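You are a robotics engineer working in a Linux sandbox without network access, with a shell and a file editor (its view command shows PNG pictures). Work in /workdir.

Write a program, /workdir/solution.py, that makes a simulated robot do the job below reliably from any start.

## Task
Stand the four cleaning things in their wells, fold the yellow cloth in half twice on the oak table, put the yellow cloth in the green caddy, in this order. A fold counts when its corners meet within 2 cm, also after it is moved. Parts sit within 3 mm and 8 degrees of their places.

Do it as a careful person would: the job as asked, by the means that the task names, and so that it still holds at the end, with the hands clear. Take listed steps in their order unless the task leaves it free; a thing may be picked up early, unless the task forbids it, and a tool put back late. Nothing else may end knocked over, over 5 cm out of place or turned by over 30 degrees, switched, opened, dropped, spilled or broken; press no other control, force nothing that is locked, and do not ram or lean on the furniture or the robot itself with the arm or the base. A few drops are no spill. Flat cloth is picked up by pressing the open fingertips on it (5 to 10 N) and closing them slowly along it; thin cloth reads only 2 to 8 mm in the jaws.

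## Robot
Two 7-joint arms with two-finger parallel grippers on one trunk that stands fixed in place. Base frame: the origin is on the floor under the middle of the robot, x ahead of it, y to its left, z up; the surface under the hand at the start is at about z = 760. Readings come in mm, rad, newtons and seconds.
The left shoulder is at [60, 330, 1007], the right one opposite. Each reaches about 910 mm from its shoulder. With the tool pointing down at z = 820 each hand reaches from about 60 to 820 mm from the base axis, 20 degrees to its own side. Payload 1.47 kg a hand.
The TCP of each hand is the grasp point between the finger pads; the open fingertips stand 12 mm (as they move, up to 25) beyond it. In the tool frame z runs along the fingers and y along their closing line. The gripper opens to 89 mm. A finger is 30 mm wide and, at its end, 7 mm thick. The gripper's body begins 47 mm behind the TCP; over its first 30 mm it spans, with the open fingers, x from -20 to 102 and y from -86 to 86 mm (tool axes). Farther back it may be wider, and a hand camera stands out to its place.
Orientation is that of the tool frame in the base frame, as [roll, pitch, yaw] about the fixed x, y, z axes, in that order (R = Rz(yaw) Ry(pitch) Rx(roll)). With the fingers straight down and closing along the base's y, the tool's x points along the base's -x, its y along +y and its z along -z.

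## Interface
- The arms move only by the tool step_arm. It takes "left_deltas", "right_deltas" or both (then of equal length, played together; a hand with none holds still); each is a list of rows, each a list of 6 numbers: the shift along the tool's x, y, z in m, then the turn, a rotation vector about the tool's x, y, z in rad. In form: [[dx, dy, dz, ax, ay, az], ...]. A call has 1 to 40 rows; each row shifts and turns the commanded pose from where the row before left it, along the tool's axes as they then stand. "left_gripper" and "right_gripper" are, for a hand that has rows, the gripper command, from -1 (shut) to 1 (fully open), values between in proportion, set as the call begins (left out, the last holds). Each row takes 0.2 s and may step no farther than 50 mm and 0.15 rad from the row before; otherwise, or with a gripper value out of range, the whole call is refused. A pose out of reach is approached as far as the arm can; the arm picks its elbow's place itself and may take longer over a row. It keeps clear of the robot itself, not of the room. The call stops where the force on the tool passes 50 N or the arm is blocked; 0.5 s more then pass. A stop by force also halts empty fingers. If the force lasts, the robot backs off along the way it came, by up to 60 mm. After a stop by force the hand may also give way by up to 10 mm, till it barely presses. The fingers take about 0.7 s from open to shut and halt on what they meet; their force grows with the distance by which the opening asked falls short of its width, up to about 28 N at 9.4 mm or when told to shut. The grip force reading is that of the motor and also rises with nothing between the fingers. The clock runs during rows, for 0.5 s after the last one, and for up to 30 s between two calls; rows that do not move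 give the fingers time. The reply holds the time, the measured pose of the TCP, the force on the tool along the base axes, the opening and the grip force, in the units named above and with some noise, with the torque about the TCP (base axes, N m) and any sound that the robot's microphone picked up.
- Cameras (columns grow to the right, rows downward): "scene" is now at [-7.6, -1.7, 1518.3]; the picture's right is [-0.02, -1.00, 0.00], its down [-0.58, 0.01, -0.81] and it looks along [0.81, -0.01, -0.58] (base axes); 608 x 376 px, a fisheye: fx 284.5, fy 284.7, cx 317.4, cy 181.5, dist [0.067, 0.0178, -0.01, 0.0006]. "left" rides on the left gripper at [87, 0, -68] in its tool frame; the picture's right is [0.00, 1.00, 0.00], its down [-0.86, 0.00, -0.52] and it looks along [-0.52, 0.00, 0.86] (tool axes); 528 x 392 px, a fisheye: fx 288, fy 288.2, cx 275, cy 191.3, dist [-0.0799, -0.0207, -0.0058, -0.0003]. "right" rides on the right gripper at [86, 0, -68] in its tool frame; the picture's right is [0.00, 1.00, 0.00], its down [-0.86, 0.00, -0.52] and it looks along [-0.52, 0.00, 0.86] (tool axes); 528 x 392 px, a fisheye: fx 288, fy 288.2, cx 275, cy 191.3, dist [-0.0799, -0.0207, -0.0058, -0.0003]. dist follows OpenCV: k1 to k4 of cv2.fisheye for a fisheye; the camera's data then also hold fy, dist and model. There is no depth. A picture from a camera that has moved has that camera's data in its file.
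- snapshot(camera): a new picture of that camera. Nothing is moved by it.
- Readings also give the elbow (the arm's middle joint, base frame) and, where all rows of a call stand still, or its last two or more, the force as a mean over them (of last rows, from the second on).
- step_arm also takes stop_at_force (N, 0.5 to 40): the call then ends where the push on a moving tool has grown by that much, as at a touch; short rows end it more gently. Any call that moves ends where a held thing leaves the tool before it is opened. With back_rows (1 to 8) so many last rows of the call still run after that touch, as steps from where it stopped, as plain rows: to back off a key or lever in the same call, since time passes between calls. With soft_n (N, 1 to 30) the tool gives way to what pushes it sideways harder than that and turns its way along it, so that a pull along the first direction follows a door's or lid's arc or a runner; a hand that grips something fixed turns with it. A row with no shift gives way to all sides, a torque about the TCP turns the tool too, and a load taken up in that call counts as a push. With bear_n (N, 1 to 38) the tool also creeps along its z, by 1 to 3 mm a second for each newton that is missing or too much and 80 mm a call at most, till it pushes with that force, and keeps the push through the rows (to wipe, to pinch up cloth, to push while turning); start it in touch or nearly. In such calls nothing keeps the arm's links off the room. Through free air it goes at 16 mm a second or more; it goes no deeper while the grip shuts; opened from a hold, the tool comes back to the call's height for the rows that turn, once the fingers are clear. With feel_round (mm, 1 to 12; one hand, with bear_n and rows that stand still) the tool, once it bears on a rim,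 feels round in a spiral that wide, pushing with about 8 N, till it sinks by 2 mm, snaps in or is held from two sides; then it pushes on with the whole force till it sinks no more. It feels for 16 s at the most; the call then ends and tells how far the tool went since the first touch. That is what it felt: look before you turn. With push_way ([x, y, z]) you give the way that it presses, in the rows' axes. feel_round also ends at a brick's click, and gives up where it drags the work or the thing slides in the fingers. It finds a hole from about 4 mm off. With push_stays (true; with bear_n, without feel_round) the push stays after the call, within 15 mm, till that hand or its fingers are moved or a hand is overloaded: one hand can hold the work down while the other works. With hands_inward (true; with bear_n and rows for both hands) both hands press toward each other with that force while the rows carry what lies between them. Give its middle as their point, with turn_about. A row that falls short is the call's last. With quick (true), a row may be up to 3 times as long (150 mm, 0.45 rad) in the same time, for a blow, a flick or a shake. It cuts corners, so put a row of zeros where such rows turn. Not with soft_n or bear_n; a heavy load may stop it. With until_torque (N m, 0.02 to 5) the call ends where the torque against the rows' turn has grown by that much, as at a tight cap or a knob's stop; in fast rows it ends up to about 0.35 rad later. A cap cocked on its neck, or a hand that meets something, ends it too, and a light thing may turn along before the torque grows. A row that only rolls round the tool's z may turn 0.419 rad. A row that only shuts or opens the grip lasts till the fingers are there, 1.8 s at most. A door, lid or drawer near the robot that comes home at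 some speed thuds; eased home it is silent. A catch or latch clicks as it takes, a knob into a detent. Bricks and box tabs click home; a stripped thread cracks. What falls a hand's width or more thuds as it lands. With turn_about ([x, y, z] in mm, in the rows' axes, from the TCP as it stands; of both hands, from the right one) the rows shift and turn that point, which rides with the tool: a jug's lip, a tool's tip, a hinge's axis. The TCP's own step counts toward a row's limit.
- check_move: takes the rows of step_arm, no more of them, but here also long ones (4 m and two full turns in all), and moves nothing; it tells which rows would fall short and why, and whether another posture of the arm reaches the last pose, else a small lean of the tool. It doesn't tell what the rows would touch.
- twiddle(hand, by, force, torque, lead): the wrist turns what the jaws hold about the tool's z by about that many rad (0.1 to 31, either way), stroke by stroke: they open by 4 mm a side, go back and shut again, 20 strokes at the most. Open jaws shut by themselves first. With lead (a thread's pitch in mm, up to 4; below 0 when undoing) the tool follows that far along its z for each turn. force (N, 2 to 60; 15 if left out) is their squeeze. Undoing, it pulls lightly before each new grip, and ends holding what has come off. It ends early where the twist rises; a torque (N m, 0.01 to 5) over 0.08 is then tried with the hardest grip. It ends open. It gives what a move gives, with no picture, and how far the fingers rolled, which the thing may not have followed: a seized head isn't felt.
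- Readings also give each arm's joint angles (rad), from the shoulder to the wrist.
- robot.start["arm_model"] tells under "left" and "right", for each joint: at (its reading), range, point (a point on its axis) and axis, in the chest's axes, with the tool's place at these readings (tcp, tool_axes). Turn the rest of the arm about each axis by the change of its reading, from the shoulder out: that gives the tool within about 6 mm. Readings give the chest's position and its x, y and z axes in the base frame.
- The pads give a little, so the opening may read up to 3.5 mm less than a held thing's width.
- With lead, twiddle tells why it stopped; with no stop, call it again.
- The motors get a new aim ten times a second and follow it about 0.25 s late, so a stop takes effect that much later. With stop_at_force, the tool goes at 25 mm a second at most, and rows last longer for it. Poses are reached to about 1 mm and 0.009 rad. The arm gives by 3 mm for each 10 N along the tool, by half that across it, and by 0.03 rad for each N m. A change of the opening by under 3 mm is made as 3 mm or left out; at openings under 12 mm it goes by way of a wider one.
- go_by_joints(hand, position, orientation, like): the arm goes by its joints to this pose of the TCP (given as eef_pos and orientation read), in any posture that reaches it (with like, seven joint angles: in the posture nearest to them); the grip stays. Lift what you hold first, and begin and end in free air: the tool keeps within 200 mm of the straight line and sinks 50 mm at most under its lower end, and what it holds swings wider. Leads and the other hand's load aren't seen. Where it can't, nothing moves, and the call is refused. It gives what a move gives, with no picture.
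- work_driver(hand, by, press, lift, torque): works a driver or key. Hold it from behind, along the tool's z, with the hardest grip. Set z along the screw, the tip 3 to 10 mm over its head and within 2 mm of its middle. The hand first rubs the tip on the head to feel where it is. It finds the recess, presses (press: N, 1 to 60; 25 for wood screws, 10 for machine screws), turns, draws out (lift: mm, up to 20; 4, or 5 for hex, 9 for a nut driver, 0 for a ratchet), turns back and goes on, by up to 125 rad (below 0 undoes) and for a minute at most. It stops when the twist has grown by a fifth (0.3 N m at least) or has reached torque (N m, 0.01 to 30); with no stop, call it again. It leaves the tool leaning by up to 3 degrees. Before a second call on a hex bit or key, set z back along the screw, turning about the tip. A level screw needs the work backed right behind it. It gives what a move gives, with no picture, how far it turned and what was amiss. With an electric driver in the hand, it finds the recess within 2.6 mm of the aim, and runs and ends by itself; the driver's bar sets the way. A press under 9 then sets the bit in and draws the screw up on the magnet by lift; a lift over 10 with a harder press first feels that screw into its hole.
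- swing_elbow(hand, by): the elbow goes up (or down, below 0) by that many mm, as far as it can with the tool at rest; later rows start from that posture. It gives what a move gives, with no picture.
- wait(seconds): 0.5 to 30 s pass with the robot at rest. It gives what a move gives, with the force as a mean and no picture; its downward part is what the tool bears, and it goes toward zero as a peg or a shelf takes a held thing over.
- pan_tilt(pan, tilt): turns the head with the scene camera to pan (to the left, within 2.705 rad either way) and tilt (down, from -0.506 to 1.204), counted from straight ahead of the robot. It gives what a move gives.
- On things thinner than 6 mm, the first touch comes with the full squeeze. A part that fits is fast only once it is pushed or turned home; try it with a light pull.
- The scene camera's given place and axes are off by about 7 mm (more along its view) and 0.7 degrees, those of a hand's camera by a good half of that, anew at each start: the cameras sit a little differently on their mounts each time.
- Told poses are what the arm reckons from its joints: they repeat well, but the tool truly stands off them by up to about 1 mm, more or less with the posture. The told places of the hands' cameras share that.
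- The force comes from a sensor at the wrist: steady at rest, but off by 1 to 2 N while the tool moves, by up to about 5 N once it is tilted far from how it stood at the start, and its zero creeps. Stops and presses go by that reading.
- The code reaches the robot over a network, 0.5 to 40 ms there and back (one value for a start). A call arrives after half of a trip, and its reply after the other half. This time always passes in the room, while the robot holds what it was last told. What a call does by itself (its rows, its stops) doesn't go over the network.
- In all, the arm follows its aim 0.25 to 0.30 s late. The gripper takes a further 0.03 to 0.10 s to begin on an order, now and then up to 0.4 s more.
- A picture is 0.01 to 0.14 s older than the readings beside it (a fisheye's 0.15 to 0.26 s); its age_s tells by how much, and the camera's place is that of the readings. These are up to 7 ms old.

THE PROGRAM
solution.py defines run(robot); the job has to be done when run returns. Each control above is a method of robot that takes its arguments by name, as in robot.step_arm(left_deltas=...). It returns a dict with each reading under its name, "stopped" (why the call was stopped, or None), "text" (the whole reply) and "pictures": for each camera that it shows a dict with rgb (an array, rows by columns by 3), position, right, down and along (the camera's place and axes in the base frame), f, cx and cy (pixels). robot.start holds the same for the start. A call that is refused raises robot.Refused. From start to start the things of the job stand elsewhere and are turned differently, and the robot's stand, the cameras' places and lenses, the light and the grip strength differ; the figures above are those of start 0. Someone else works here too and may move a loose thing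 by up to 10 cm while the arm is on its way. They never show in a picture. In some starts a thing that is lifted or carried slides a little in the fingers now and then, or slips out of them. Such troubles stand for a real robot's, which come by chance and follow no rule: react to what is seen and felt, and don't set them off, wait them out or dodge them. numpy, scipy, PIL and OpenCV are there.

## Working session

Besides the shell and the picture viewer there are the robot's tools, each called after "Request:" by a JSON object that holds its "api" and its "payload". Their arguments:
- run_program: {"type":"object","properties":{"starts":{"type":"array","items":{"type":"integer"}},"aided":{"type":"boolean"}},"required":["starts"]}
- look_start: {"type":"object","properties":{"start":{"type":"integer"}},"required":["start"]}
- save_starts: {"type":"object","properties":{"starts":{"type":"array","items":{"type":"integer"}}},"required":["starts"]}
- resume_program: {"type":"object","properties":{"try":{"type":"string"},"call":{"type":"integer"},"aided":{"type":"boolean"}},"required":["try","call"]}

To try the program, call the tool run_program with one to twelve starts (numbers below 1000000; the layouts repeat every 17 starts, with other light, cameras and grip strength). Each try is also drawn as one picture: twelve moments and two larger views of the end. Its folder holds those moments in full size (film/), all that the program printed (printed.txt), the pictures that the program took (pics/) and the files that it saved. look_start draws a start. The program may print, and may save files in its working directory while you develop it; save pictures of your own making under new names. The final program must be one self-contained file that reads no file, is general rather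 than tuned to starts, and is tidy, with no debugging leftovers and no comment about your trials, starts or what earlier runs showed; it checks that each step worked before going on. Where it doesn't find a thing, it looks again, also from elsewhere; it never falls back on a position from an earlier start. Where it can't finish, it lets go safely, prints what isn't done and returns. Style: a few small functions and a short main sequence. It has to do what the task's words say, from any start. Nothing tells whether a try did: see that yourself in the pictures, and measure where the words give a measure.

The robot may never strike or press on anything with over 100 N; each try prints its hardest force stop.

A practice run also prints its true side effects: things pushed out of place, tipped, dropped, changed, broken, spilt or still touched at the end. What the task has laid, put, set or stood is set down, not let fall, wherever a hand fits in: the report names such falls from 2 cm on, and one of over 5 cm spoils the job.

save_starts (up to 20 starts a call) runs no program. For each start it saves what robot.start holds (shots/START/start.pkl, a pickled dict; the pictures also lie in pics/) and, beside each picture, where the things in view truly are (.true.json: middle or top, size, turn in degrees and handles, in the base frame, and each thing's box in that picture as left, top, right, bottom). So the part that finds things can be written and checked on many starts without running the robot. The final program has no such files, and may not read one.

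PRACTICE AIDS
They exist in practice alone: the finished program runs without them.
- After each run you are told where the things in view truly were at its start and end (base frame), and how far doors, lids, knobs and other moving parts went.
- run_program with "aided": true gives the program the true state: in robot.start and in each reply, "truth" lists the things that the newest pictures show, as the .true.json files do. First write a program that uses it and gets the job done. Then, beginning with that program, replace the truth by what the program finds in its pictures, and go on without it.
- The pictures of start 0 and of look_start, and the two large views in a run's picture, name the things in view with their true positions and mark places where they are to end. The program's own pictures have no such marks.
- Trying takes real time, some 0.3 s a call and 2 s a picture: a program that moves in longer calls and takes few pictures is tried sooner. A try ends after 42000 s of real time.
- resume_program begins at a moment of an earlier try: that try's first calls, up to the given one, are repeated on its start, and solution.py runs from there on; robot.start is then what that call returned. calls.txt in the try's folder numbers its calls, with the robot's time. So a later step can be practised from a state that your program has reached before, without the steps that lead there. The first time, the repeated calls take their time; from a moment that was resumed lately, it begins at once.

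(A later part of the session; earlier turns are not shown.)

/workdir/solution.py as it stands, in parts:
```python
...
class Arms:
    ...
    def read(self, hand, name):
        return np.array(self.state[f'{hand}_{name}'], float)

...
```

```bash
cd /workdir; cat src/p3.py
```

```text
# ---------------------------------------------------------------- the cleaning things

CRUISE = 890  # a height that clears all four things
LOOKOUTS = tuple(itertools.product((520, 700), (420, 220, 20)))


class Bench:
    """What has been seen of the table: its front edge, its bare part, the caddy, the items' feet and the cloth."""

    def __init__(self, arms):
        self.arms = arms
        self.edge = self.bare = self.lane = self.cloth = self.view = self.caddy = self.feet = None

    def look_over(self):
        views = survey(self.arms)
        self.arms.park(RIGHT)
        self.arms.park(LEFT)
        self.edge = front_edge(views)
        self.bare = bare_strips(views, self.edge)
        self.cloth = (self.edge + 160, -250)
        self.caddy = find_caddy(views, (580, 100), 260) or self.search_caddy()
        self.feet = {item: find_item(views[:4], item, (620, 300), 320, self.caddy) for item in ITEMS}

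    def look_down(self, xy, z=1110, yaw=-pi):
        self.arms.move({LEFT: viewpoint(LEFT, xy, z, yaw)}, opening=0)
        return self.arms.look(LEFT)

    def search_caddy(self):
        for place in LOOKOUTS:
            caddy = find_caddy([self.look_down(place)], place, 220)
            if caddy:
                return caddy
        raise Failed('the caddy is nowhere to be seen')

    def follow_caddy(self, view, doubt=6):
        """Notes where the caddy is now and tells whether it has been moved."""
        before = self.caddy
        found = find_caddy([view], before.middle, 120, before.yaw + np.arange(-10, 11) * .05) or before
        moved = norm(found.point(WELL_ROW) - before.point(WELL_ROW)) > 20
        self.caddy = found if moved else fit_caddy([view], before, doubt)
        return moved

    def look_at_caddy(self, yaw=ACROSS):
        view = self.look_down(self.caddy.point(0), yaw=yaw)
        self.follow_caddy(view)
        return view

    def others(self, item):
        return {other: foot for other, foot in self.feet.items() if other != item and foot is not None}

    def worth(self, item, q):
        """How good a pose is for holding the item, by the room among the others, the reach and the wrist's turn."""
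        turn = abs(q[3] + pi - azimuth(LEFT, q))
        excess = max(0, 100 * (turn - 2.8), *(stretch_of(LEFT, raised(q, by)) - 638 for by in (0, 60)))
        return room_for_hand(q, width_of(item) + 20, self.others(item)) - 3 * excess - 2 * turn

    def best_grip(self, item, xy, z, lean):
        """The best of the poses in which the left hand holds the item at this place with this lean."""
        yaws = azimuth(LEFT, xy) - pi + np.linspace(-2.4, 2.4, 33)
        return max((slanted(xy, z, yaw, lean) for yaw in yaws), key=lambda q: self.worth(item, q))


def slanted(xy, z, yaw, lean):
    """The pose that leans about its closing line, so that its camera rises."""
    return pose((*xy[:2], z), yaw, -lean * heading(yaw))


def room_for_hand(q, opening, feet):
    """The gap that the hand and its line of sight, coming down to this pose, leave to the items on these feet."""
    gaps = [25]
    for item, foot in feet.items():
        axis = foot + np.outer(np.arange(item.profile[-1][0], -100, -8), [0, 0, 1])
        x, y, z = ((axis - q[:3]) @ tool_axes(q)).T
        across = abs(y) - np.interp(-z, [-25, 0, 40], [opening / 2 + 10, opening / 2 + 25, 86])
        along = np.maximum(-20 - x, x - np.where(z < -38, 105, 20))
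        gaps.extend((np.hypot(across.clip(0), along.clip(0)) - width_of(item) / 2)[z < 35])
        gaps.append(np.hypot(x[0] - np.clip(x[0], 0, 60), y[0]) / 2)
    return min(gaps)


def above(q, z):
    """The pose at another height, drawn in toward the left shoulder if the arm needs it."""
    q = raised(q, z - q[2])
    while stretch_of(LEFT, q) > 638:
        q[:2] -= 3 * heading(azimuth(LEFT, q))
    return q


def in_jaws(arms, item):
    return abs(arms.read(LEFT, 'grip_width') - width_of(item) + 1) < 3


def touch_down(arms, q, **options):
    """Lowers the left hand from above till it touches, and tells whether that is at this pose."""
    arms.move({LEFT: above(q, CRUISE + 60)}, **options)
    if not arms.attempt({LEFT: above(q, q[2] + 28)}, stride=5, stop_at_force=5):
        arms.attempt({LEFT: raised(q, -8)}, stride=2.5, stop_at_force=3)
    return arms.pose(LEFT)[2] < q[2] + 8


def rise(arms):
    q = arms.pose(LEFT)
    arms.move({LEFT: above(q, q[2] + 60)}, {LEFT: above(q, CRUISE + 60)}, stride=25)


def carry_over(arms, item, start, end):
    """Grips a lying item in one pose and sets it down in another."""
    if touch_down(arms, start, opening=width_of(item) + 20):
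        arms.stay([LEFT], opening=0)
        if in_jaws(arms, item):
            rise(arms)
            touch_down(arms, end)
        arms.stay([LEFT], opening=width_of(item) + 20)
    rise(arms)


def over_fallen(bench, xy, yaw, lean=0):
    """The pose with the fingertips on the table or the tray's floor at this place."""
    floor = TRAY if bench.caddy.covers(xy) else TABLE
    return slanted(xy, floor + TIP * np.cos(lean) + 15 * np.sin(abs(lean)), wrap(yaw, azimuth(LEFT, xy) - 2 * pi), lean)


def raise_fallen(bench, item, xy, way):
    """Takes the next of three steps: the item is rolled clear, laid into the tray and set on its foot by a slanting hand."""
    def room(q):
        walls = abs(turned(bench.caddy.walls() - q[:2], -q[3])) - [17, width_of(item) / 2 + 19]
        return min(bench.worth(item, q), walls.max(1).min()) - 8 * norm(q[4:])

    def transfer(xy):
        options = [(over_fallen(bench, xy, way + flip, lean), over_fallen(bench, tray, ready + flip, lean))
                   for flip in (0, pi) for lean in (0, .25, -.25, .5)]
        return max(((min(map(room, poses)), poses) for poses in options), key=lambda option: option[0])

    def rolling(toward):
        return [raised(over_fallen(bench, xy + on * heading(toward), toward + pi), width_of(item) - 4) for on in (-8, 30)]

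    def gain(toward):
        return transfer(xy + 25 * heading(toward))[0] + min(5, *(bench.worth(item, q) for q in rolling(toward)))
    arms, tray = bench.arms, bench.caddy.point(40)
    ready = max(azimuth(LEFT, tray) - pi + np.array([-1.5, -1.1, -.7, .7, 1.1, 1.5]),
                key=lambda yaw: bench.worth(item, over_fallen(bench, tray, yaw, 1)) + yaw / 2)
    gap, poses = transfer(xy)
    if norm(xy - tray) < 25 and abs(wrap(way - ready)) < .3:
        carry_over(arms, item, over_fallen(bench, xy, way, 1), bench.best_grip(item, tray, TRAY + item.grip, 1 - pi / 2))
        arms.park(LEFT)
    elif gap > -3:
        carry_over(arms, item, *poses)
    else:
        start, end = rolling(max(np.arange(0, 2 * pi, .4), key=gain))
        touch_down(arms, start, opening=0)
        arms.attempt({LEFT: raised(end, arms.pose(LEFT)[2] - end[2])}, stride=4, bear_n=6)
        rise(arms)


def look_for(bench, item, place):
    """Looks from three sides. Returns where the item is, or None, and which way it points if it lies."""
    views = [bench.look_down(place + 75 * heading(yaw), yaw=yaw) for yaw in (ACROSS, -pi, -pi / 2)]
    for view, (other, foot) in itertools.product(views, bench.others(item).items()):
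        view.hide(silhouette(view, other, foot)[0])
    return find_fallen(views, item, place, 180, bench.caddy) or (find_item(views, item, place, 180, bench.caddy), None)


def locate(bench, item):
    """Searches for an item, from where the hand is, and stands it up if it has fallen. Returns its foot."""
    places = [bench.arms.pose(LEFT)[:2], *LOOKOUTS]
    for _ in range(24):
        place = places.pop(0)
        found, way = look_for(bench, item, place)
        if found is not None and norm(found[:2] - SHOULDER[LEFT][:2]) < 820:
            if norm(found[:2] - place) > 60:
                places.insert(0, found[:2])
            elif way is None:
                return found
            else:
                bench.look_at_caddy(-pi)
                raise_fallen(bench, item, found, way)
                places = [found, bench.caddy.point(40), *LOOKOUTS]
        if not places:
            raise Failed(f'the {item.name} is nowhere to be seen')
    raise Failed(f'the {item.name} cannot be stood up')


def pick_item(bench, item):
    """Grips the item where it stands now and lifts it. Returns the hand's lean and the grip's height."""
    def grips(lean):
        return [bench.best_grip(item, xy, z + item.grip, lean) for xy, z in ((foot, foot[2]), (bench.caddy.well(item), TRAY))]
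    arms = bench.arms
    for _ in range(6):
        if bench.feet[item] is None:
            bench.feet[item] = locate(bench, item)
        foot = bench.feet[item]
        lean = max((0, .15, .3, .45), key=lambda lean: sum(bench.worth(item, q) for q in grips(lean)) - 30 * lean)
        grip = grips(lean)[0]
        arms.move({LEFT: above(grip, CRUISE + 30)}, opening=width_of(item) + 20)
        bench.feet[item] = seen = find_item([arms.look(LEFT)], item, foot, 120, bench.caddy)
        if seen is None or norm(seen - foot) > 8:
            continue
        grip[:3] += seen - foot
        arms.move({LEFT: above(grip, seen[2] + item.profile[-1][0] + 35)})
        if not arms.attempt({LEFT: grip}, stride=5, stop_at_force=8):
            arms.stay([LEFT], opening=0)
        height = arms.pose(LEFT)[2] - seen[2]
        if not in_jaws(arms, item):
            arms.stay([LEFT], opening=width_of(item) + 20)
        arms.move({LEFT: raised(grip, 40)}, {LEFT: above(grip, CRUISE + item.grip)}, stride=30)
        if in_jaws(arms, item):
            return lean, height
    raise Failed(f'the {item.name} cannot be picked up')


def insert_item(bench, item, lean, height):
    """Lowers the held item into its well, aiming by one picture of both, and lets go. Tells whether that worked."""
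    arms = bench.arms

    def carrying(xy, z):
        return {LEFT: above(slanted(xy, 0, yaw, lean), z + height)}

    def look_past_item(doubt):
        view, foot = arms.look(LEFT), arms.pose(LEFT)[:3] - [0, 0, height]
        seen = fit_item([view], item, foot, 25, 4)
        view.hide(silhouette(view, item, seen)[0])
        return bench.follow_caddy(view, doubt), (foot - seen)[:2]

    for miss in ((0, 0), (0, 0), (0, 0), (1.2, 0), (-1.2, 0), (0, 1.2), (0, -1.2), (2.4, 0), (-2.4, 0)):
        yaw = bench.best_grip(item, bench.caddy.well(item), TRAY + item.grip, lean)[3]
        arms.move(carrying(bench.caddy.point(-40), CRUISE + 30))
        look_past_item(6)
        if arms.read(LEFT, 'grip_width') < 10:
            return False
        arms.move(*(carrying(bench.caddy.well(item), z) for z in (CRUISE, RIM + 14)), stride=30)
        moved, offset = look_past_item(2)
        aim = bench.caddy.well(item) + offset + turned(miss, yaw)
        if arms.read(LEFT, 'grip_width') > 10 and not moved:
            arms.attempt(carrying(aim, RIM + 8), carrying(aim, TRAY - 5), stride=2.5, stop_at_force=4)
            if arms.pose(LEFT)[2] < TRAY + height + 8:
                break
            height = arms.pose(LEFT)[2] - RIM
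        arms.move(carrying(arms.pose(LEFT), CRUISE))
    else:
        arms.move(carrying(bench.feet[item], CRUISE))
        raise Failed(f'the {item.name} does not go into its well')
    arms.stay([LEFT], opening=width_of(item) + 14)
    rise(arms)
    return True


def in_well(bench, item, enough):
    """Tells whether the item is seen in its well from any, or all, of three sides."""
    views = (bench.look_at_caddy(yaw) for yaw in (-pi, ACROSS, -pi / 2))
    return enough(likeness(view, item, grid(bench.caddy.well(item), 12, 2), TRAY).max() > .27 for view in views)


def stand_item(bench, item):
    for _ in range(3):
        seated = insert_item(bench, item, *pick_item(bench, item))
        if in_well(bench, item, any if seated else all):
            bench.feet[item] = at_height(bench.caddy.well(item), TRAY)
            return
        bench.feet[item] = None
    raise Failed(f'the {item.name} does not stay in its well')


def stand_items(bench):
    """Stands the items in their wells, from the well nearest to the left shoulder outward."""
    for item in sorted(ITEMS, key=lambda item: norm(bench.caddy.well(item) - SHOULDER[LEFT][:2])):
        stand_item(bench, item)
    bench.arms.park(LEFT)
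```

```bash
cd /workdir; cat src/p4.py src/p6.py
```

```text
# ---------------------------------------------------------------- seeing the cloth

SIDE = 292  # of the cloth
WAY = {LEFT: 1, RIGHT: -1}  # the way round an outline from each hand's far corner toward the robot
Box = namedtuple('Box', 'middle yaw size')


def outline_in(view, centre, half=280, z=TABLE + 2):
    """The outline of the cloth within a square, counterclockwise, or None."""
    xy = grid(centre, half)
    mask = cv2.morphologyEx(np.uint8(view.map('yellow', xy, z) > .5), cv2.MORPH_OPEN, np.ones((5, 5)))
    contours = cv2.findContours(mask, cv2.RETR_EXTERNAL, cv2.CHAIN_APPROX_NONE)[0]
    contours = [c for c in contours if cv2.contourArea(c) > 10 * half]
    if not contours:
        return None
    columns, rows = max(contours, key=cv2.contourArea)[:, 0].T
    return xy[rows, columns]


def middle_of(outline):
    moments = cv2.moments(np.float32(outline))
    return np.array([moments['m10'], moments['m01']]) / moments['m00']


def outermost(outline, direction):
    return outline[(outline @ heading(direction)).argmax()]


def box_of(outline):
    """The rectangle around an outline; its yaw is that of the side nearest to x."""
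    middle, _, degrees = cv2.minAreaRect(np.float32(outline))
    yaw = wrap(np.radians(degrees), -pi / 4, pi / 2)
    return Box(np.array(middle), yaw, np.ptp(turned(outline, -yaw), axis=0))


def outline_from(outline, corner, way, length):
    """The piece of an outline that leaves a corner this way round."""
    run = outline[(norm(outline - corner, axis=1).argmin() + way * np.arange(90)) % len(outline)]
    return run[norm(run - corner, axis=1) < length]


def side_from(outline, corner, way):
    """A corner set onto the side that leaves it this way round, and that side's direction."""
    run = outline_from(outline, corner, way, 66)[8:]
    along = np.linalg.svd(run - run.mean(0))[2][0]
    along *= np.sign(along @ (run.mean(0) - corner))
    return run.mean(0) + along * (along @ (corner - run.mean(0))), along


def near_corners(view, outline):
    """The flat cloth's near corners by hand, each set onto its hem, and the direction away from that hem."""
    corners = {hand: outermost(outline, WAY[hand] * .75 * pi) for hand in BOTH}
    leftward = unit(corners[LEFT] - corners[RIGHT])
    onward, steps = turned(leftward, -pi / 2), np.arange(-7, 7, .25)
    yellowness = cv2.GaussianBlur(view.rgb @ [-.5, 1, -.6], (0, 0), 1)
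    for hand in BOTH:
        hem = corners[hand] - np.outer(np.arange(5, 22), WAY[hand] * leftward)
        across = view.sample(yellowness, at_height(hem + steps[:, None, None] * onward, TABLE + 2)).mean(1)
        corners[hand] = corners[hand] + steps[np.gradient(across).argmax()] * onward
    return corners, turned(unit(corners[LEFT] - corners[RIGHT]), -pi / 2)


def covered_hem(outline, corner, way):
    """The direction in which the hem leaves the corner, if it runs under a pleat right away, else None."""
    run = outline_from(outline, corner, -way, 44) - corner
    aside = abs(run @ turned(unit(run[-1]), pi / 2))
    return unit(run[aside.argmax()]) if aside.max() > 6.5 else None


def has_flap(view, outline):
    """Tells by the shadows within the folded cloth's outline whether a part of it lies turned over."""
    xy = grid(middle_of(outline), 80)
    shade = np.log(cv2.GaussianBlur(view.sample(view.rgb.sum(2), at_height(xy, TABLE + 8)), (0, 0), 1.5) + 1)
    within = cv2.erode(np.uint8(view.map('yellow', xy, TABLE + 2) > .5), np.ones((41, 41)), borderValue=0)
    return np.sum(np.hypot(*np.gradient(shade)) * within > .042) > 300


def heap_corners(outline):
    """The corners at the two ends of the heap's open hem, by the hand that is to take them."""
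    right = outermost(outline, -2.1)
    return {LEFT: outermost(outline, angle(right - middle_of(outline)) + 2.6), RIGHT: right}


def front_edge(views):
    """The x of the table's front edge."""
    xy = grid((450, -230), 220)
    wood = sum(view.map('wood', xy, TABLE) for view in views)
    seen = sum(view.sample(view.clear, at_height(xy, TABLE)) for view in views)
    return xy[(np.median(wood / (seen + .1), axis=1) > .5).argmax(), 0, 0] - .5


def bare_strips(views, edge):
    """The values of y at which the table holds nothing but the cloth, as far in as the cloth needs."""
    xy = grid((edge + 150, -280), 440, 2)[152:290]
    bare = np.max([view.map('wood yellow orange', xy, TABLE) for view in views], 0)
    return xy[0, cv2.medianBlur(bare, 5).min(0) > .4, 1]


# ---------------------------------------------------------------- the job

STEPS = (('finding the things', Bench.look_over),
         ('standing the cleaning things in their wells', stand_items),
         ('spreading the cloth', spread),
         ('the first fold', fold_once),
         ('the second fold', fold_again),
         ('putting the cloth in the caddy', put_in_caddy))


def let_go(bench):
    """Sets down on the table whatever the hands still hold, and lifts them."""
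    arms = bench.arms
    poses = {hand: arms.pose(hand) for hand in BOTH
             if arms.read(hand, 'grip_width') > 1.2 and arms.read(hand, 'gripper_force') > 12}
    if poses:
        inward = max(max(0, bench.edge + 40 - q[0]) * (q[2] > CRUISE) for q in poses.values())
        over = {hand: q + [inward, 0, 0, 0, 0, 0] for hand, q in poses.items()}
        arms.attempt(over)
        arms.attempt({hand: raised(q, TABLE + 8 - tips_of(q)[2]) for hand, q in over.items()}, stride=15, stop_at_force=4)
        arms.stay(poses, opening=55)
    for hand in BOTH:
        arms.attempt({hand: raised(arms.pose(hand), max(0, 980 - arms.pose(hand)[2]))})


def run(robot):
    bench = Bench(Arms(robot))
    for k, (_, step) in enumerate(STEPS):
        try:
            step(bench)
        except (Failed, robot.Refused) as trouble:
            print(f'Not done: {", ".join(name for name, _ in STEPS[k:])} ({trouble}).')
            let_go(bench)
            return
    print('Done.')
```

```bash
cd /workdir; cat src/p5.py
```

```text
# ---------------------------------------------------------------- handling the cloth

LEG = 116.5  # the cloth that is left on either side of a pinch at its middle
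INSET = 36  # from the corners of the folded cloth to the grip that carries it


def tips_at(hand, xy, height, yaw, lean=(0, 0), limit=620):
    """The pose with the shut fingertips at this height over the table."""
    return reaching(hand, at_height(xy, TABLE + height), yaw, lean, (0, 0, TIP), limit)


def tips_of(q):
    return q[:3] + TIP * tool_axes(q)[:, 2]


def setback(opening):
    """How far open fingertips stand behind shut ones."""
    return np.interp(opening, [35, 44, 67, 89], [0, .9, 4.9, 12])


def cloth_lane(bench):
    """The y of the middle of the bare lane, as near to both arms as can be, in which the cloth is worked."""
    rim = bench.caddy.point(*np.meshgrid([-126, 126], [-96, 96]))[..., 1].min()
    left = min(-60, rim - 22, *(bench.caddy.well(item)[1] - 100 for item in ITEMS))
    for y in np.arange(left - SIDE / 2, -450, -4):
        if np.sum(abs(bench.bare - y) < SIDE / 2 + 16) >= SIDE / 2 + 15:
            return y
    raise Failed('there is no room to spread the cloth')


def overlook(bench):
    """Looks down on the cloth with the right hand and returns its outline."""
    for aside in ((0, 0), (0, 0), (0, 0), (0, -200), (150, 0), (-100, 100)):
        centre = np.add(bench.cloth, aside)
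        bench.arms.move({RIGHT: viewpoint(RIGHT, centre - [62, 0], 1160, -pi)}, opening=0)
        bench.view = bench.arms.look(RIGHT)
        outline = outline_in(bench.view, centre)
        if outline is not None:
            bench.cloth = middle_of(outline)
            if norm((bench.cloth - centre) * [1, .3]) < 35:
                return outline
    raise Failed('the cloth is not to be seen')


def press_level(arms, hands, force):
    """Presses the open fingers down and tips each hand till both of its fingers bear alike."""
    def twist(hand):
        return tool_axes(arms.pose(hand))[:, 0] @ arms.read(hand, 'torque')
    free = {hand: twist(hand) for hand in hands}
    arms.stay(hands, 5, bear_n=force)
    for _ in range(3):
        uneven = {hand: twist(hand) - free[hand] for hand in hands}
        if all(abs(uneven[hand]) < .07 and arms.read(hand, 'contact_force')[2] > force / 2 for hand in hands):
            break
        arms.step({hand: [[0, 0, 0, .07 * uneven[hand], 0, 0], [0] * 6, [0] * 6] for hand in hands}, bear_n=force)


def slide(arms, start, yaw, way, opening=76):
    """Presses the right hand's open fingers on the cloth and slides it along a way of places and turns."""
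    down = tips_at(RIGHT, start, 7 - setback(opening), yaw, limit=640)
    arms.move({RIGHT: tips_at(RIGHT, start, 70, yaw)}, {RIGHT: down}, opening=opening)
    press_level(arms, [RIGHT], 6)
    q = arms.pose(RIGHT)
    arms.attempt(*({RIGHT: q + [*(xy - start), 0, turn, 0, 0]} for xy, turn in way), stride=20, bear_n=6)
    arms.lift([RIGHT], 70)


def pinch_place(hand, xy, yaw, opening):
    """The pose with both open fingertips on the table, leaning about the closing line if the arm needs it."""
    outward = heading(yaw) * np.sign(heading(yaw) @ (xy - SHOULDER[hand][:2]))
    for lean in np.arange(0, .6, .02):
        q = tips_at(hand, xy + min(8, 80 * lean) * outward, 15 * np.sin(lean) - setback(opening), yaw, lean * outward, 999)
        if stretch_of(hand, raised(q, 20)) < 640:
            break
    return q


def pinch(arms, places, opening, thickness=1.5):
    """Pinches up a ridge of cloth at each hand's place and tells whether all hands hold one this thick."""
    hands = list(places)
    arms.move({hand: reaching(hand, q[:3] + [0, 0, 60], q[3], q[4:], limit=642) for hand, q in places.items()}, opening=opening)
    arms.move({hand: raised(q, 7) for hand, q in places.items()})
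    press_level(arms, hands, 8)
    arms.stay(hands, 2, bear_n=8, opening=0)
    arms.attempt({hand: raised(arms.pose(hand), 12) for hand in hands})
    return all(thickness < arms.read(hand, 'grip_width') < 7 for hand in hands)


def unpinch(arms, hands, opening, onward=0):
    """Opens the fingers while they press on the cloth, which draws its ridge flat."""
    count = int(np.ceil(opening / 18))
    arms.stay(hands, 4, bear_n=7)
    for k in range(count):
        rows = {hand: [[*tool_axes(arms.pose(hand))[0] * onward / count / 3000, 0, 0, 0]] * 3 for hand in hands}
        arms.step(rows, opening=opening * (k + 1) / count, bear_n=7)
    arms.lift(hands, 50, stride=25)


def draw_taut(arms, holding_at, span):
    """Parts the hands, which hold the cloth between them, till it pulls. Returns a span just short of that."""
    def tension():
        return (arms.read(RIGHT, 'contact_force') - arms.read(LEFT, 'contact_force'))[1] / 2
    slack = tension()
    for span in np.arange(span + 7, SIDE + 20, 7):
        arms.move(holding_at(span))
        if tension() > slack + .6:
            return span - 5.5
    raise Failed('the cloth has slipped from a hand')


def fetch_heap(bench):
    """Slides the heap till the left hand can reach its corner. Returns its outline."""
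    for _ in range(4):
        outline = overlook(bench)
        corners = heap_corners(outline)
        shift = np.minimum([bench.edge + 180, bench.lane + 110] - corners[LEFT], [0, 200])
        if norm(corners[LEFT] - [30, 0] - SHOULDER[LEFT][:2]) < 725 or norm(shift) < 45:
            break
        corner, along = side_from(outline, corners[LEFT], 1)
        start = corner + 70 * along + 52 * turned(along, pi / 2)
        slide(bench.arms, start, wrap(angle(along), -1.5 * pi), [(start + shift, 0)], 60)
    return outline


def bare_corners(bench, outline):
    """Draws the heap's corners out from under pleats that lie across their hem. Returns its outline."""
    for hand in BOTH * 2:
        corner = heap_corners(outline)[hand]
        along = covered_hem(outline, corner, WAY[hand])
        if along is not None:
            out = np.maximum(corner - 40 * along, [bench.edge + 12, -np.inf])
            slide(bench.arms, corner + 2 * along, wrap(angle(along), -1.5 * pi, pi), [(out, 0)], 0)
            outline = overlook(bench)
    return outline


def take_corner(arms, hand, outline):
    """Pinches the side of the cloth next to a corner and tells whether that worked."""
    way, straight = WAY[hand], ACROSS if hand == LEFT else -pi / 2

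    def place(inward, opening):
        yaw = straight + wrap(angle(along) - pi)
        return pinch_place(hand, corner + inward * along + 5 * turned(along, way * pi / 2), yaw, opening)
    corner, along = side_from(outline, heap_corners(outline)[hand], way)
    for inward, opening in ((29, 42), (44, 50), (58, 50), (36, 56)):
        q = place(inward, opening)
        arms.move({hand: reaching(hand, q[:3] + [0, 0, 110], q[3], q[4:], limit=642)}, opening=opening)
        outline = outline_in(arms.look(hand), corner)
        if outline is None or norm(outline - corner, axis=1).min() > 30:
            return False
        near = outline[norm(outline - corner, axis=1) < 36]
        corner, along = side_from(outline, outermost(near, angle(along) - way * .75 * pi), way)
        if pinch(arms, {hand: place(inward, opening)}, opening):
            return True
        unpinch(arms, [hand], opening + 6)
    return False


def take_corners(bench):
    """Takes the heap by the two corners of its open hem."""
    arms = bench.arms
    for _ in range(3):
        outline = bare_corners(bench, fetch_heap(bench))
        arms.park(RIGHT)
        if take_corner(arms, LEFT, outline):
            q = arms.pose(LEFT)
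            arms.move({LEFT: tips_at(LEFT, tips_of(q)[:2], 25, q[3], -.5 * heading(q[3]))})
            if take_corner(arms, RIGHT, outline):
                return
            arms.move({LEFT: q})
            unpinch(arms, [LEFT], 48)
        arms.park(LEFT)
    raise Failed('its corners cannot be pinched')


def spread(bench):
    """Takes the heap up by two corners and draws it flat onto the table over the front edge."""
    arms = bench.arms

    def holding_at(x, span, height):
        lean = .15 * (height > 20)
        return {LEFT: tips_at(LEFT, (bench.edge + x, bench.lane + span / 2), height, ACROSS, (0, -lean)),
                RIGHT: tips_at(RIGHT, (bench.edge + x, bench.lane - span / 2), height, -pi / 2, (0, lean))}
    bench.lane = cloth_lane(bench)
    take_corners(bench)
    arms.lift(BOTH, 90, stride=30)
    arms.move(holding_at(60, 245, 285), stride=30)
    span = draw_taut(arms, lambda span: holding_at(60, span, 285), 245)
    arms.move(*(holding_at(x, span, height) for x, height in ((-50, 285), (-50, 90), (60, 35), (230, 22))), stride=35)
    arms.move(holding_at(238, span, 7), stride=12)
    unpinch(arms, BOTH, 36, 11)
    bench.cloth = (bench.edge + 135, bench.lane)
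    arms.park(LEFT)


def pinch_middles(bench, opening, thickness, slack):
    """Pinches both sides of the flat cloth and tells whether each pinch is at the middle of its side."""
    def leg(hand):
        tips = tips_of(arms.pose(hand))[:2]
        near = outline_in(arms.look(hand), tips - LEG * onward, 70)
        return 0 if near is None else (tips - outermost(near, WAY[hand] * .75 * pi)) @ onward
    arms, outline, places = bench.arms, overlook(bench), {}
    corners, onward = near_corners(bench.view, outline)
    if abs(norm(corners[LEFT] - corners[RIGHT]) - SIDE) > 30:
        raise Failed('the cloth does not lie flat')
    for hand in BOTH:
        outward, rest = turned(onward, WAY[hand] * pi / 2), SIDE / 2 + .7 - (outline - corners[hand]) @ onward
        middle = outermost((outline + np.outer(rest, onward))[abs(rest) < 1], angle(outward))
        places[hand] = pinch_place(hand, middle - 9 * outward, ACROSS + angle(onward), opening)
    return pinch(arms, places, opening, thickness) and all(abs(leg(hand) - LEG) < slack for hand in BOTH)


def flatten(bench):
    """Undoes the pinches at the middles, only ever pulling at the near half, which a push would pleat."""
    arms = bench.arms
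    reach = [x for x in range(41) if stretch_of(LEFT, arms.pose(LEFT) + [x, 0, 0, 0, 0, 0]) < 644]
    unpinch(arms, BOTH, 80, max(reach, default=0))
    arms.park(LEFT)
    outline = overlook(bench)
    corners, onward = near_corners(bench.view, outline)
    starts = {hand: corners[hand] + turned((30, -14 * WAY[hand]), angle(onward)) for hand in BOTH}
    for height in (60, 8):
        arms.move({hand: tips_at(hand, starts[hand], height, ACROSS, limit=640) for hand in BOTH}, opening=0)
    arms.stay(BOTH, 6, bear_n=6)
    arms.attempt({hand: arms.pose(hand) + [bench.edge - 12 - corners[hand][0], 0, 0, 0, 0, 0] for hand in BOTH}, stride=8, bear_n=6)
    arms.lift(BOTH, 60)
    arms.park(LEFT)


def fold_once(bench):
    """Lifts the flat cloth by the middles of its sides, so that it hangs double, and lays it down.

    A thick, double ridge is tried for first: it leaves a stiff crease that carries the next fold.
    """
    arms = bench.arms

    def holding_at(x, span, height):
        return {hand: tips_at(hand, (bench.edge + x, bench.lane + side * span / 2), height, ACROSS)
                for hand, side in zip(BOTH, (1, -1))}
    for opening, thickness, slack in ((69, 3.05, 5.5), (71, 3.05, 5.5), (67, 3.05, 5.5), (73, 3.05, 7.5), (69, 1.5, 7.5)):
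        if pinch_middles(bench, opening, thickness, slack):
            break
        flatten(bench)
    else:
        raise Failed('its middle cannot be pinched')
    arms.move(holding_at(170, 252, 160), stride=25)
    span = draw_taut(arms, lambda span: holding_at(170, span, 160), 252)
    arms.move(holding_at(195, span, 128), stride=15)
    arms.move(*(holding_at(x, span, height) for x, height in ((145, 105), (90, 55), (45, 8))), stride=20)
    arms.stay(BOTH, opening=25)
    arms.lift(BOTH, 70, stride=25)
    bench.cloth = (bench.edge + 100, bench.lane)
    arms.park(LEFT)


def check_fold(outline, size):
    """Makes sure that the cloth is of the size that its folds should have left, and returns its box."""
    box = outline is not None and box_of(outline)
    if not box or abs(box.size - size).max() > 30:
        raise Failed('the corners do not meet')
    return box


def turn_to_edge(bench, overhang, size):
    """Gives the folded cloth a quarter turn and slides its near end over the table's edge."""
    box = check_fold(overlook(bench), size)
    length, turn = box.size[1] - 8, pi / 2 - box.yaw
    clear = np.array([bench.edge + length / 2 - 3, min(box.middle[1], bench.lane + SIDE / 2 - .56 * length - 5)])
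    bench.cloth = np.array([bench.edge + length / 2 - overhang, bench.lane + 65])
    slide(bench.arms, box.middle, box.yaw - pi,
          [((box.middle + 2 * clear) / 3, .2 * turn), (clear, .45 * turn), (clear, turn), (bench.cloth, turn)])


def square_up(bench, overhang):
    """Slides the folded cloth till it overhangs the table squarely. Returns its near left corner."""
    for attempt in range(6):
        outline = overlook(bench)
        box, corner = box_of(outline), outermost(outline, .75 * pi)
        excess = bench.edge - overhang - outline[abs(outline[:, 1] - corner[1] + 28) < 20, 0].min()
        if abs(excess) < 4 + attempt / 2 and abs(box.yaw) < .06 + .02 * attempt:
            return corner
        slide(bench.arms, box.middle, box.yaw - pi / 2, [(box.middle + [excess + np.clip(excess, -4, 4), 0], -1.1 * box.yaw)])
    raise Failed('it cannot be brought to the edge')


def swing_of(bench):
    """How far the left hand has to point to the right to reach the cloth at the table's edge."""
    return np.clip((bench.lane + 225) / 400, -.35, 0)


def pitched(bench, x, y, height, pitch):
    """The left hand by its fingertips, pitched down from level, with its closing line in the x-z plane."""
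    level = tool_axes(pose((0, 0, 0), ACROSS + swing_of(bench), pi / 2 * heading(swing_of(bench))))
    axes = Rotation.from_rotvec([0, pitch, 0]).as_matrix() @ level
    return {LEFT: pose_of([x, y, TABLE + height] - TIP * axes[:, 2], axes, ACROSS)}


def scoop(bench, overhang, inset, thickness):
    """Grips the overhanging end of the folded cloth by its faces, with all of its layers.

    The overhang has to let a finger under without drooping. Returns the grip's x and y and its depth.
    """
    arms, x = bench.arms, bench.edge + 4.5 + 15 * swing_of(bench)
    for more in (0, 4, -3, 2):
        corner = square_up(bench, overhang + more)
        y = corner[1] - inset
        way_in = [{LEFT: reaching(LEFT, (x - 25, y + 60, 960), ACROSS)}, pitched(bench, x - 50, y, 120, .45),
                  pitched(bench, x - 50, y, -2.5, .35), pitched(bench, x, y, -2.5, .35)]
        arms.park(RIGHT)
        arms.move(way_in[0], opening=50)
        arms.move(*way_in[1:], stride=30)
        arms.move(pitched(bench, x, y, 21.5, .35), stride=12)
        arms.stay([LEFT], opening=0)
        if arms.read(LEFT, 'grip_width') > thickness:
            return x, y, x - corner[0] + 2
        arms.stay([LEFT], opening=50)
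        arms.move(*way_in[::-1], stride=20)
        arms.park(LEFT)
        slide(arms, bench.cloth, -pi / 2, [(bench.cloth + [30, 0], 0)])
    raise Failed('its layers cannot be gripped')


def smooth_flap(bench):
    """Turns back a flap that lies on the folded cloth: one finger pins the cloth, the other one opens into the flap."""
    arms, way = bench.arms, heading(-1.08)
    for inward in ((92, 62), (100, 52)):
        outline = overlook(bench)
        if not has_flap(bench.view, outline):
            return
        start = outermost(outline, .25 * pi) - inward
        arms.move(*({RIGHT: tips_at(RIGHT, start, height, angle(way) - pi / 2)} for height in (60, 10)))
        arms.stay([RIGHT], 6, bear_n=3)
        for opening in range(11, 89, 11):
            shift = at_height(5.5 * way, setback(opening - 11) - setback(opening)) @ tool_axes(arms.pose(RIGHT))
            arms.step({RIGHT: [[*shift / 1000, 0, 0, 0], [0] * 6]}, opening=opening, bear_n=3)
        arms.lift([RIGHT], 60, stride=25)


def fold_again(bench):
    """Carries the near end of the folded strip over onto its far end."""
    arms = bench.arms
    turn_to_edge(bench, 26, (SIDE / 2, SIDE))
    x, y, depth = scoop(bench, 25, 52, 2.55)

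    def stretch(back):
        return stretch_of(LEFT, pitched(bench, x + SIDE - back - 28 - 2 * depth, y, 20, 1.5)[LEFT])
    back = next((back for back in range(0, 70, 5) if stretch(back) < 625), 70)
    way = [(-back / 2, 35, .55), (-back - 15, 55, .7)] if back else []
    way += [(-back - 20 * (back > 0), 85, 1), (10 - back, 120, 1.3), (60 - back, 125, 1.5)]
    arms.move(*(pitched(bench, x + on, y, height, pitch) for on, height, pitch in way), stride=20)
    outline = outline_in(arms.look(LEFT), (x + 120, y))
    if outline is None or arms.read(LEFT, 'grip_width') < 1.2:
        raise Failed('it has slipped from the jaws')
    far = outermost(outline, .25 * pi)
    x, y = far - [depth + 4, 54]
    arms.move(*(pitched(bench, x - short, y, height, 1.5) for short, height in ((55, 100), (15, 55), (0, 20))), stride=15)
    arms.stay([LEFT], opening=36)
    arms.move(pitched(bench, x + 8, y, 65, 1.4), stride=12)
    bench.cloth = far - SIDE / 4
    arms.park(LEFT)
    smooth_flap(bench)


def lay_in_tray(bench):
    """Lowers the hanging cloth into the tray and lays it down, turned over, so that it cannot curl under."""
    def laying(on, height, lean):
        way = heading(yaw - pi / 2)
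        return {LEFT: tips_at(LEFT, tray + on * way + (SIDE / 4 - INSET) * heading(yaw), TRAY - TABLE + height, yaw, -lean * way, 640)}
    arms = bench.arms
    arms.move({LEFT: tips_at(LEFT, arms.pose(LEFT)[:2] + [0, 40], 285, ACROSS)}, stride=30)
    bench.follow_caddy(arms.look(LEFT))
    tray = bench.caddy.point(29)
    yaw = wrap(bench.caddy.yaw, azimuth(LEFT, tray) - pi - .4, pi)
    arms.move(laying(-66, 280, 0), stride=30)
    for sag in (10, 24, 38):
        way = [laying(-66, 170, 0), laying(-66, 128 - sag, .2), laying(-33, 100 - sag, .4),
               laying(-2, 68 - .6 * sag, .5), laying(27, 36, .45), laying(48, 11, .35)]
        arms.move(*way, stride=18)
        if sag == 38 or arms.look(LEFT).map('yellow', grid(tray + turned((-35, -25), yaw), 10), TRAY + 6).mean() > .5:
            break
        arms.move(*way[::-1], stride=18)
    arms.stay([LEFT], opening=22)
    arms.move(laying(62, 26, .35), laying(74, 55, .35), laying(74, 170, .2), stride=15)


def put_in_caddy(bench):
    """Takes the folded cloth by its open side, next to its corners, and lays it into the caddy."""
    turn_to_edge(bench, 23, SIDE / 2)
    x, y, _ = scoop(bench, 23, INSET, 4.15)
    bench.arms.move(*(pitched(bench, x + on, y, height, pitch)
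                      for on, height, pitch in ((5, 60, .7), (35, 130, 1.2), (55, 200, 1.4))), stride=25)
    lay_in_tray(bench)
    outline = outline_in(bench.look_at_caddy(), bench.caddy.point(29), 130, TRAY + 6)
    if norm(check_fold(outline, SIDE / 2).middle - bench.caddy.point(29)) > 35:
        raise Failed('it does not lie in the tray')
```

```bash
cd /workdir; cat dev/shim.py dev/m4.py dev/m7.py; cat lg.py dev/offs.py dev/folds.py dev/raw.py
```

```text
# ======== development shim
import time, traceback, json, pickle, warnings
warnings.simplefilter('ignore')
_LOG = open('log.txt', 'w'); _T = {}; _S = {'calls': 0, 'pics': [], 't0': time.time(), 'stack': []}
def _r(x):
    if isinstance(x, (np.ndarray, float, np.floating)): return np.round(x, 2 if np.max(np.abs(x), initial=0) < 10 else 1).tolist()
    if isinstance(x, Item): return x.name
    if isinstance(x, (tuple, list)): return [_r(y) for y in x]
    if isinstance(x, dict): return {_r(k): _r(v) for k, v in x.items()}
    return x if isinstance(x, (str, int, bool, type(None))) else '.'
def log(*a): print(*[_r(x) for x in a], file=_LOG, flush=True)
class _Spy:
    def __init__(s, r): s.r = r; s.start = r.start; s.Refused = r.Refused; s.note(r.start)
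    def note(s, rep):
        for x in rep.get('truth') or []: _T[x['name'] + ('T' if 'top' in x else '')] = x
        if 'left_eef_pos' in rep: _S['s'] = rep
    def __getattr__(s, n):
        def f(**k):
            rep = getattr(s.r, n)(**k); s.note(rep); _S['calls'] += 1
            if n == 'snapshot':
                _S['pics'].append(dict(call=_S['calls'], cam=k['camera'], where=[f.name for f in traceback.extract_stack()[:-1] if 'solution' in f.filename and f.name not in ('g', 'run', 'look')],
                    state={a: b for a, b in _S['s'].items() if a.startswith(('left_', 'right_'))}, truth={a: b for a, b in _T.items() if a in _KEEP}))
                json.dump(_S['pics'], open('pics.json', 'w'))
            elif rep.get('stopped') or 'feel_round' in k:
                log('   ! call', _S['calls'], [a for a in k if not a.endswith(('deltas', 'gripper'))], (rep.get("stopped") or "")[:110].replace("the force on the tool changed by as much as was asked; the commanded pose now li","touch"), *_hands([h for h in BOTH if h + '_deltas' in k]), rep['text'][:260] if 'feel_round' in k else '')
            return rep
        return f
_KEEP = [i.name for i in ITEMS] + ['green caddy', 'yellow cloth']
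def _hands(hs=BOTH):
    s = _S['s']; return [f"{h[0]}{np.round(s[h+'_eef_pos'],1).tolist()} F{s[h+'_contact_force']} w{s[h+'_grip_width']}" for h in hs]
def _truth(name, a):
    it = [x for x in a if isinstance(x, Item)]
    if it and it[0].name in _T:
        t = _T[it[0].name]; return ['T', t['centre'], t.get('tilt')]
    if 'caddy' in name and 'green caddy' in _T: return ['T', _T['green caddy']['centre'][:2], round(np.radians(_T['green caddy']['yaw']) % (2 * pi), 3)]
    c = _T.get('yellow cloth')
    if c and name in _CLOTH:
        o = np.array(c['own_corners']); return ['T', o.astype(int).tolist(), 'gaps', [round(float(norm(o[i] - o[j]))) for i, j in ((0, 3), (1, 2), (0, 1), (2, 3))], 'max', round(float(norm(o[:, None] - o, axis=2).max())), c['lies_open']]
    return []
_CLOTH = ()
def _watch(*names):
    for name in names:
        def make(f, name):
            def g(*a, **k):
                try: r = f(*a, **k)
                except Exception as e:
                    log('XX', name, repr(e)[:160], 'line', [t.lineno for t in traceback.extract_tb(e.__traceback__) if t.name != 'g'], *_hands(), *_truth(name, a), 'c', _S['calls']); raise
                log(name, *[x for x in a if isinstance(x, (Item, str))], '->', r, *_truth(name, a), 'c', _S['calls'], 't', _S['s']['t']); return r
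            return g
        if name in globals(): globals()[name] = make(globals()[name], name)
def _main(robot, body):
    try: body(_Spy(robot))
    except Exception: log('EXC', [l.strip() for l in traceback.format_exc().splitlines() if 'line' in l or l[0] != ' '][-4:])
    log('END t', _S['s']['t'], 'wall', round(time.time() - _S['t0']))
_mv=Arms.move
def _move(self,*g,**o):
    try: return _mv(self,*g,**o)
    except Failed as e:
        if 'reach' in str(e):
            log('   SHORT',g[-1],{h:self.pose(h) for h in g[-1]},[self.state[h+'_joint angles'] for h in g[-1]],self.state['text'][:200])
            st=self.step; self.step=lambda rows,**k:log('   CHECK',self.robot.check_move(**{h+'_deltas':rows[h].tolist() for h in rows})['text'][:900])
            self.attempt(g[-1]); self.step=st
        raise
Arms.move=_move
_CLOTH=('overlook','fetch_heap','take_corner','pinch','spread','fold_once','square_up','scoop','fold_again','put_in_caddy','draw_taut','slide','pinch_middles','smooth_flap','flatten')
_watch('fit_mount','pick_item','insert_item','in_well','stand_items','fetch_heap','covered_hem','pinch','pinch_middles','spread','fold_once','square_up','scoop','fold_again','put_in_caddy','draw_taut','slide','cloth_lane','check_fold','let_go','has_flap','smooth_flap','flatten')
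STEPS=tuple((n,globals().get(f.__name__,f)) for n,f in STEPS)
if globals().get('_NOITEMS'): STEPS=STEPS[:1]+STEPS[2:]
_r0=_r
def _r(x):
    if isinstance(x,np.ndarray) and x.size>12: return '.'
    if isinstance(x,np.bool_): return bool(x)
    return _r0(x)
_tr=_truth
def _truth(n,a):
    t=_tr('overlook',a) if n=='put_in_caddy' else _tr(n,a)
    return t+(['w',_S['s']['left_grip_width'],_S['s']['right_grip_width']] if n in('pinch','scoop','draw_taut') else [])
_p=pinch
def pinch(arms,places,*w):
    o0=np.array(_T['yellow cloth']['own_corners'])[:,:2]
    r=_p(arms,places,*w)
    if len(places)==2:
        o=np.array(_T['yellow cloth']['own_corners'])[:,:2]; L=[]
        for h,i in((LEFT,0),(RIGHT,1)):
            q=arms.pose(h); e=heading(q[3]+pi/2); e*=np.sign(e[0]); L+=[(tips_of(q)[:2]-o[i])@e]
        log('   legs',L,'aim',[(tips_of(places[h])[:2]-o0[i])@-heading(places[h][3]+pi/2) for i,h in enumerate(BOTH)],'act',[(tips_of(arms.pose(h))[:2]-o0[i])@-heading(places[h][3]+pi/2) for i,h in enumerate(BOTH)])
    return r
_st=Arms.stay
def _stay(self,hands,count=1,**o):
    r=_st(self,hands,count,**o)
    if o=={'opening':0}: log('   shut',self.read(LEFT,'grip_width'),self.read(LEFT,'gripper_force'))
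    return r
Arms.stay=_stay
_fc=Bench.follow_caddy
def _follow(self,*a):
    r=_fc(self,*a); t=_T.get('green caddy')
    if t and (r or self.view is not None): log('   follow',r,self.caddy.middle-t['centre'][:2],wrap(self.caddy.yaw-np.radians(t['yaw'])))
    return r
Bench.follow_caddy=_follow
_run=run
def _body(robot):
    _run(robot); log('FINAL',*_tr('overlook',[]),_tr('caddy',[]))
def run(robot): _main(robot,_body)
# items only; every item is let fall once on its way, to exercise the recovery
STEPS=STEPS[:2]; _rng=np.random.default_rng(); _dropped=set(); _ins=insert_item
def insert_item(bench,item,lean,height):
    if item in _dropped: return _ins(bench,item,lean,height)
    _dropped.add(item); a=bench.arms; q=a.pose(LEFT); u=_rng.uniform()
    yaw=bench.best_grip(item,bench.caddy.well(item),TRAY+item.grip,lean)[3]
    g=above(slanted(bench.caddy.point(-40),0,yaw,lean),CRUISE+30+height); w=above(slanted(bench.caddy.well(item),0,yaw,lean),RIM+14+height)
    if u<.45: s=_rng.uniform(0,.9); a.move({LEFT:q+s*(g-q)}); a.attempt({LEFT:q+(s+.1)*(g-q)},opening=width_of(item)+6); kind='way%.1f'%s
    elif u<.75: a.move({LEFT:g}); a.attempt({LEFT:g+[*_rng.normal(0,5,2),0,0,0,0]},opening=width_of(item)+6); kind='tray'
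    else: s=_rng.uniform(0,1); t=raised(w,(1-s)*104); a.move({LEFT:g},{LEFT:above(w,CRUISE+height)},{LEFT:t}); a.attempt({LEFT:t+[*_rng.normal(0,3,2),0,0,0,0]},opening=width_of(item)+8); a.lift([LEFT],60); kind='well%.1f'%s
    a.stay([LEFT],4,opening=0); a.lift([LEFT],20); log('DROP',item,kind,a.pose(LEFT)[:3])
_si=stand_item
def stand_item(bench,item):
    _si(bench,item)
_watch('look_for','carry_over','locate','raise_fallen')
_tr7=_truth
def _truth(n,a):
    it=[x for x in a if isinstance(x,Item)]
    return _tr7(n,a)+([_T[it[0].name]['yaw']] if it else [])
import sys,re,glob
for f in sorted(glob.glob(f'runs/{int(sys.argv[1]):03d}_start*/log.txt')):
    if len(sys.argv)>3 and f.split('start')[1].split('/')[0] not in sys.argv[3:]: continue
    print('==',f.split('/')[1])
    for l in open(f):
        l=re.sub(r' wall \d+| -> None|\.0\b','',l.rstrip()).replace(', ',',').replace("'",'')
        if len(sys.argv)>2 and not re.search(sys.argv[2],l): continue
        print(l[:210])
import sys,glob,re,json,numpy as np
# offs.py runs: signed corner offsets. frame of fold 2: (along strip=x, across=y); layers from the bottom: 1,2,3,0
def rot(v,a): return v@np.array([[np.cos(a),np.sin(a)],[-np.sin(a),np.cos(a)]])
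f=lambda v:'%4.0f%4.0f'%tuple(v)
print('start legs(L,R)    w       | f1: 3-0    2-1  | fold2 rel 1: 2 / 3 / 0   | stack edge rel 1 (same frame) w | final rel 1  max')
for r in sys.argv[1:]:
  for d in sorted(glob.glob(f'runs/{int(r):03d}_start*')):
    L=open(d+'/log.txt').read(); 
    def T(rx,k=-1):
        m=re.findall(rx+r'.*? T (\[\[.*?\]\])',L); return np.array(json.loads(m[k]),float) if m else None
    legs=re.findall(r'legs (\[.*?\])',L); w=re.findall(r'pinch -> .*? w (\S+) (\S+) c.*\n   legs',L)
    P=json.load(open(d+'/pics.json'))
    def at(rx,k):
        Q=[p for p in P if re.search(rx,' '.join(p['where']))]; return np.array(Q[k]['truth']['yellow cloth']['own_corners'],float) if Q else None
    s=f"{d.split('start')[1]:>3} {len(legs)}x{legs[-1] if legs else '':14} {' '.join(w[-1]) if w else '':8}|"
    o=at('fold_again turn_to_edge',0)
    if o is not None: s+=f"{f((o[3]-o[0])[:2])} {f((o[2]-o[1])[:2])}|"
    for o,a in ((at('put_in_caddy turn_to_edge',0),0),(at('put_in_caddy scoop square_up',-1),-np.pi/2)):
        if o is not None: s+=' '.join(f(rot((o[i]-o[1])[:2],a)) for i in (2,3,0))+'|'
    s+=' '.join(re.findall(r'shut (\S+)',L.split('fold_again ->')[-1])) if 'fold_again ->' in L else ''
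    if 'put_in_caddy ->' in L:
        o=T('FINAL'); c=np.array(P[-1]['truth']['yellow cloth']['centre']); a=np.arctan2(*(o.mean(0)-c)[1::-1]); yaw=np.radians(P[-1]['truth']['green caddy']['yaw'])
        a=yaw+np.round((a-np.pi/4-yaw)/(np.pi/2))*np.pi/2
        s+='|'+' '.join(f(rot((o[i]-o[1])[:2],-a)) for i in (2,3,0))+' max %.0f'%np.linalg.norm(o[:,None]-o,axis=2).max()
    print(s)
exec(open('/workdir/dev/off.py').read())
# folds.py run [starts]: per start: spread, fold 1, strip at the edge, carry, fold 2, tray
ims=[]
for d in sorted(glob.glob(f'runs/{int(sys.argv[1]):03d}_start*')):
    if sys.argv[2:] and d.split('start')[1] not in sys.argv[2:]: continue
    P=later(d); row=[]
    for rx,k in (('fold_again scoop square_up',-1),('fold_again$',0),('put_in_caddy turn_to_edge',0),('put_in_caddy look_at_caddy',-1)):
        Q=[p for p in P if re.search(rx,' '.join(p['where']))]
        if not Q: row.append(np.zeros((311,211,3),np.uint8)); continue
        p=Q[k]; c=p['truth']['yellow cloth']; v=p['view']; m=np.array(c['centre'][:2]); xy=grid(m,155)[:,50:-50]
        im=v.sample(v.rgb,at_height(xy,764)); im=np.uint8(np.clip(im*150/max(30,np.percentile(im[...,0],60)),0,255))[::-1,::-1].copy()
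        for i,o in enumerate(c['own_corners']): cv2.circle(im,tuple(([155,105]-(np.array(o[:2])-m))[::-1].astype(int)),3,[(255,0,0),(255,0,255),(0,255,255),(0,0,255)][i],1)
        cv2.putText(im,f"{d.split('start')[1]} c{p['call']}",(3,14),0,.5,(255,255,255)); row.append(im)
    if any(r.any() for r in row): ims+=row
sheet(ims,8)
exec(open('/workdir/dev/off.py').read())
# raw.py run regex cols scale starts...
ims=[]; z=float(sys.argv[4])
for d in sorted(glob.glob(f'runs/{int(sys.argv[1]):03d}_start*')):
    if sys.argv[5:] and d.split('start')[1] not in sys.argv[5:]: continue
    for p in later(d):
        if not re.search(sys.argv[2],' '.join(p['where'])+' '+p['cam']): continue
        im=p['rgb']*(150/max(30,np.percentile(p['rgb'][...,0],70))); im=cv2.resize(np.uint8(np.clip(im,0,255)),None,fx=z,fy=z,interpolation=cv2.INTER_AREA)
        cv2.putText(im,f"{d.split('start')[1]} c{p['call']} {p['cam'][0]}",(3,14),0,.5,(255,255,255)); ims.append(im)
sheet(ims,int(sys.argv[3]))
```

```bash
cd /workdir; cp -r src old/src_pre054; cat src/p?.py dev/shim.py dev/m4.py dev/m7.py > solution.py; python -c "import ast;ast.parse(open('solution.py').read())"; python -m pyflakes src/p1.py 2>/dev/null | head -3; ls runs | tail -12; df -h /workdir | tail -1
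```

```text
052_start12
052_start13
052_start5
052_start9
053_start0
053_start11
053_start12
053_start14
053_start2
053_start4
053_start7
053_start9
/dev/vda        252G  2.3G   79G   3% /
```

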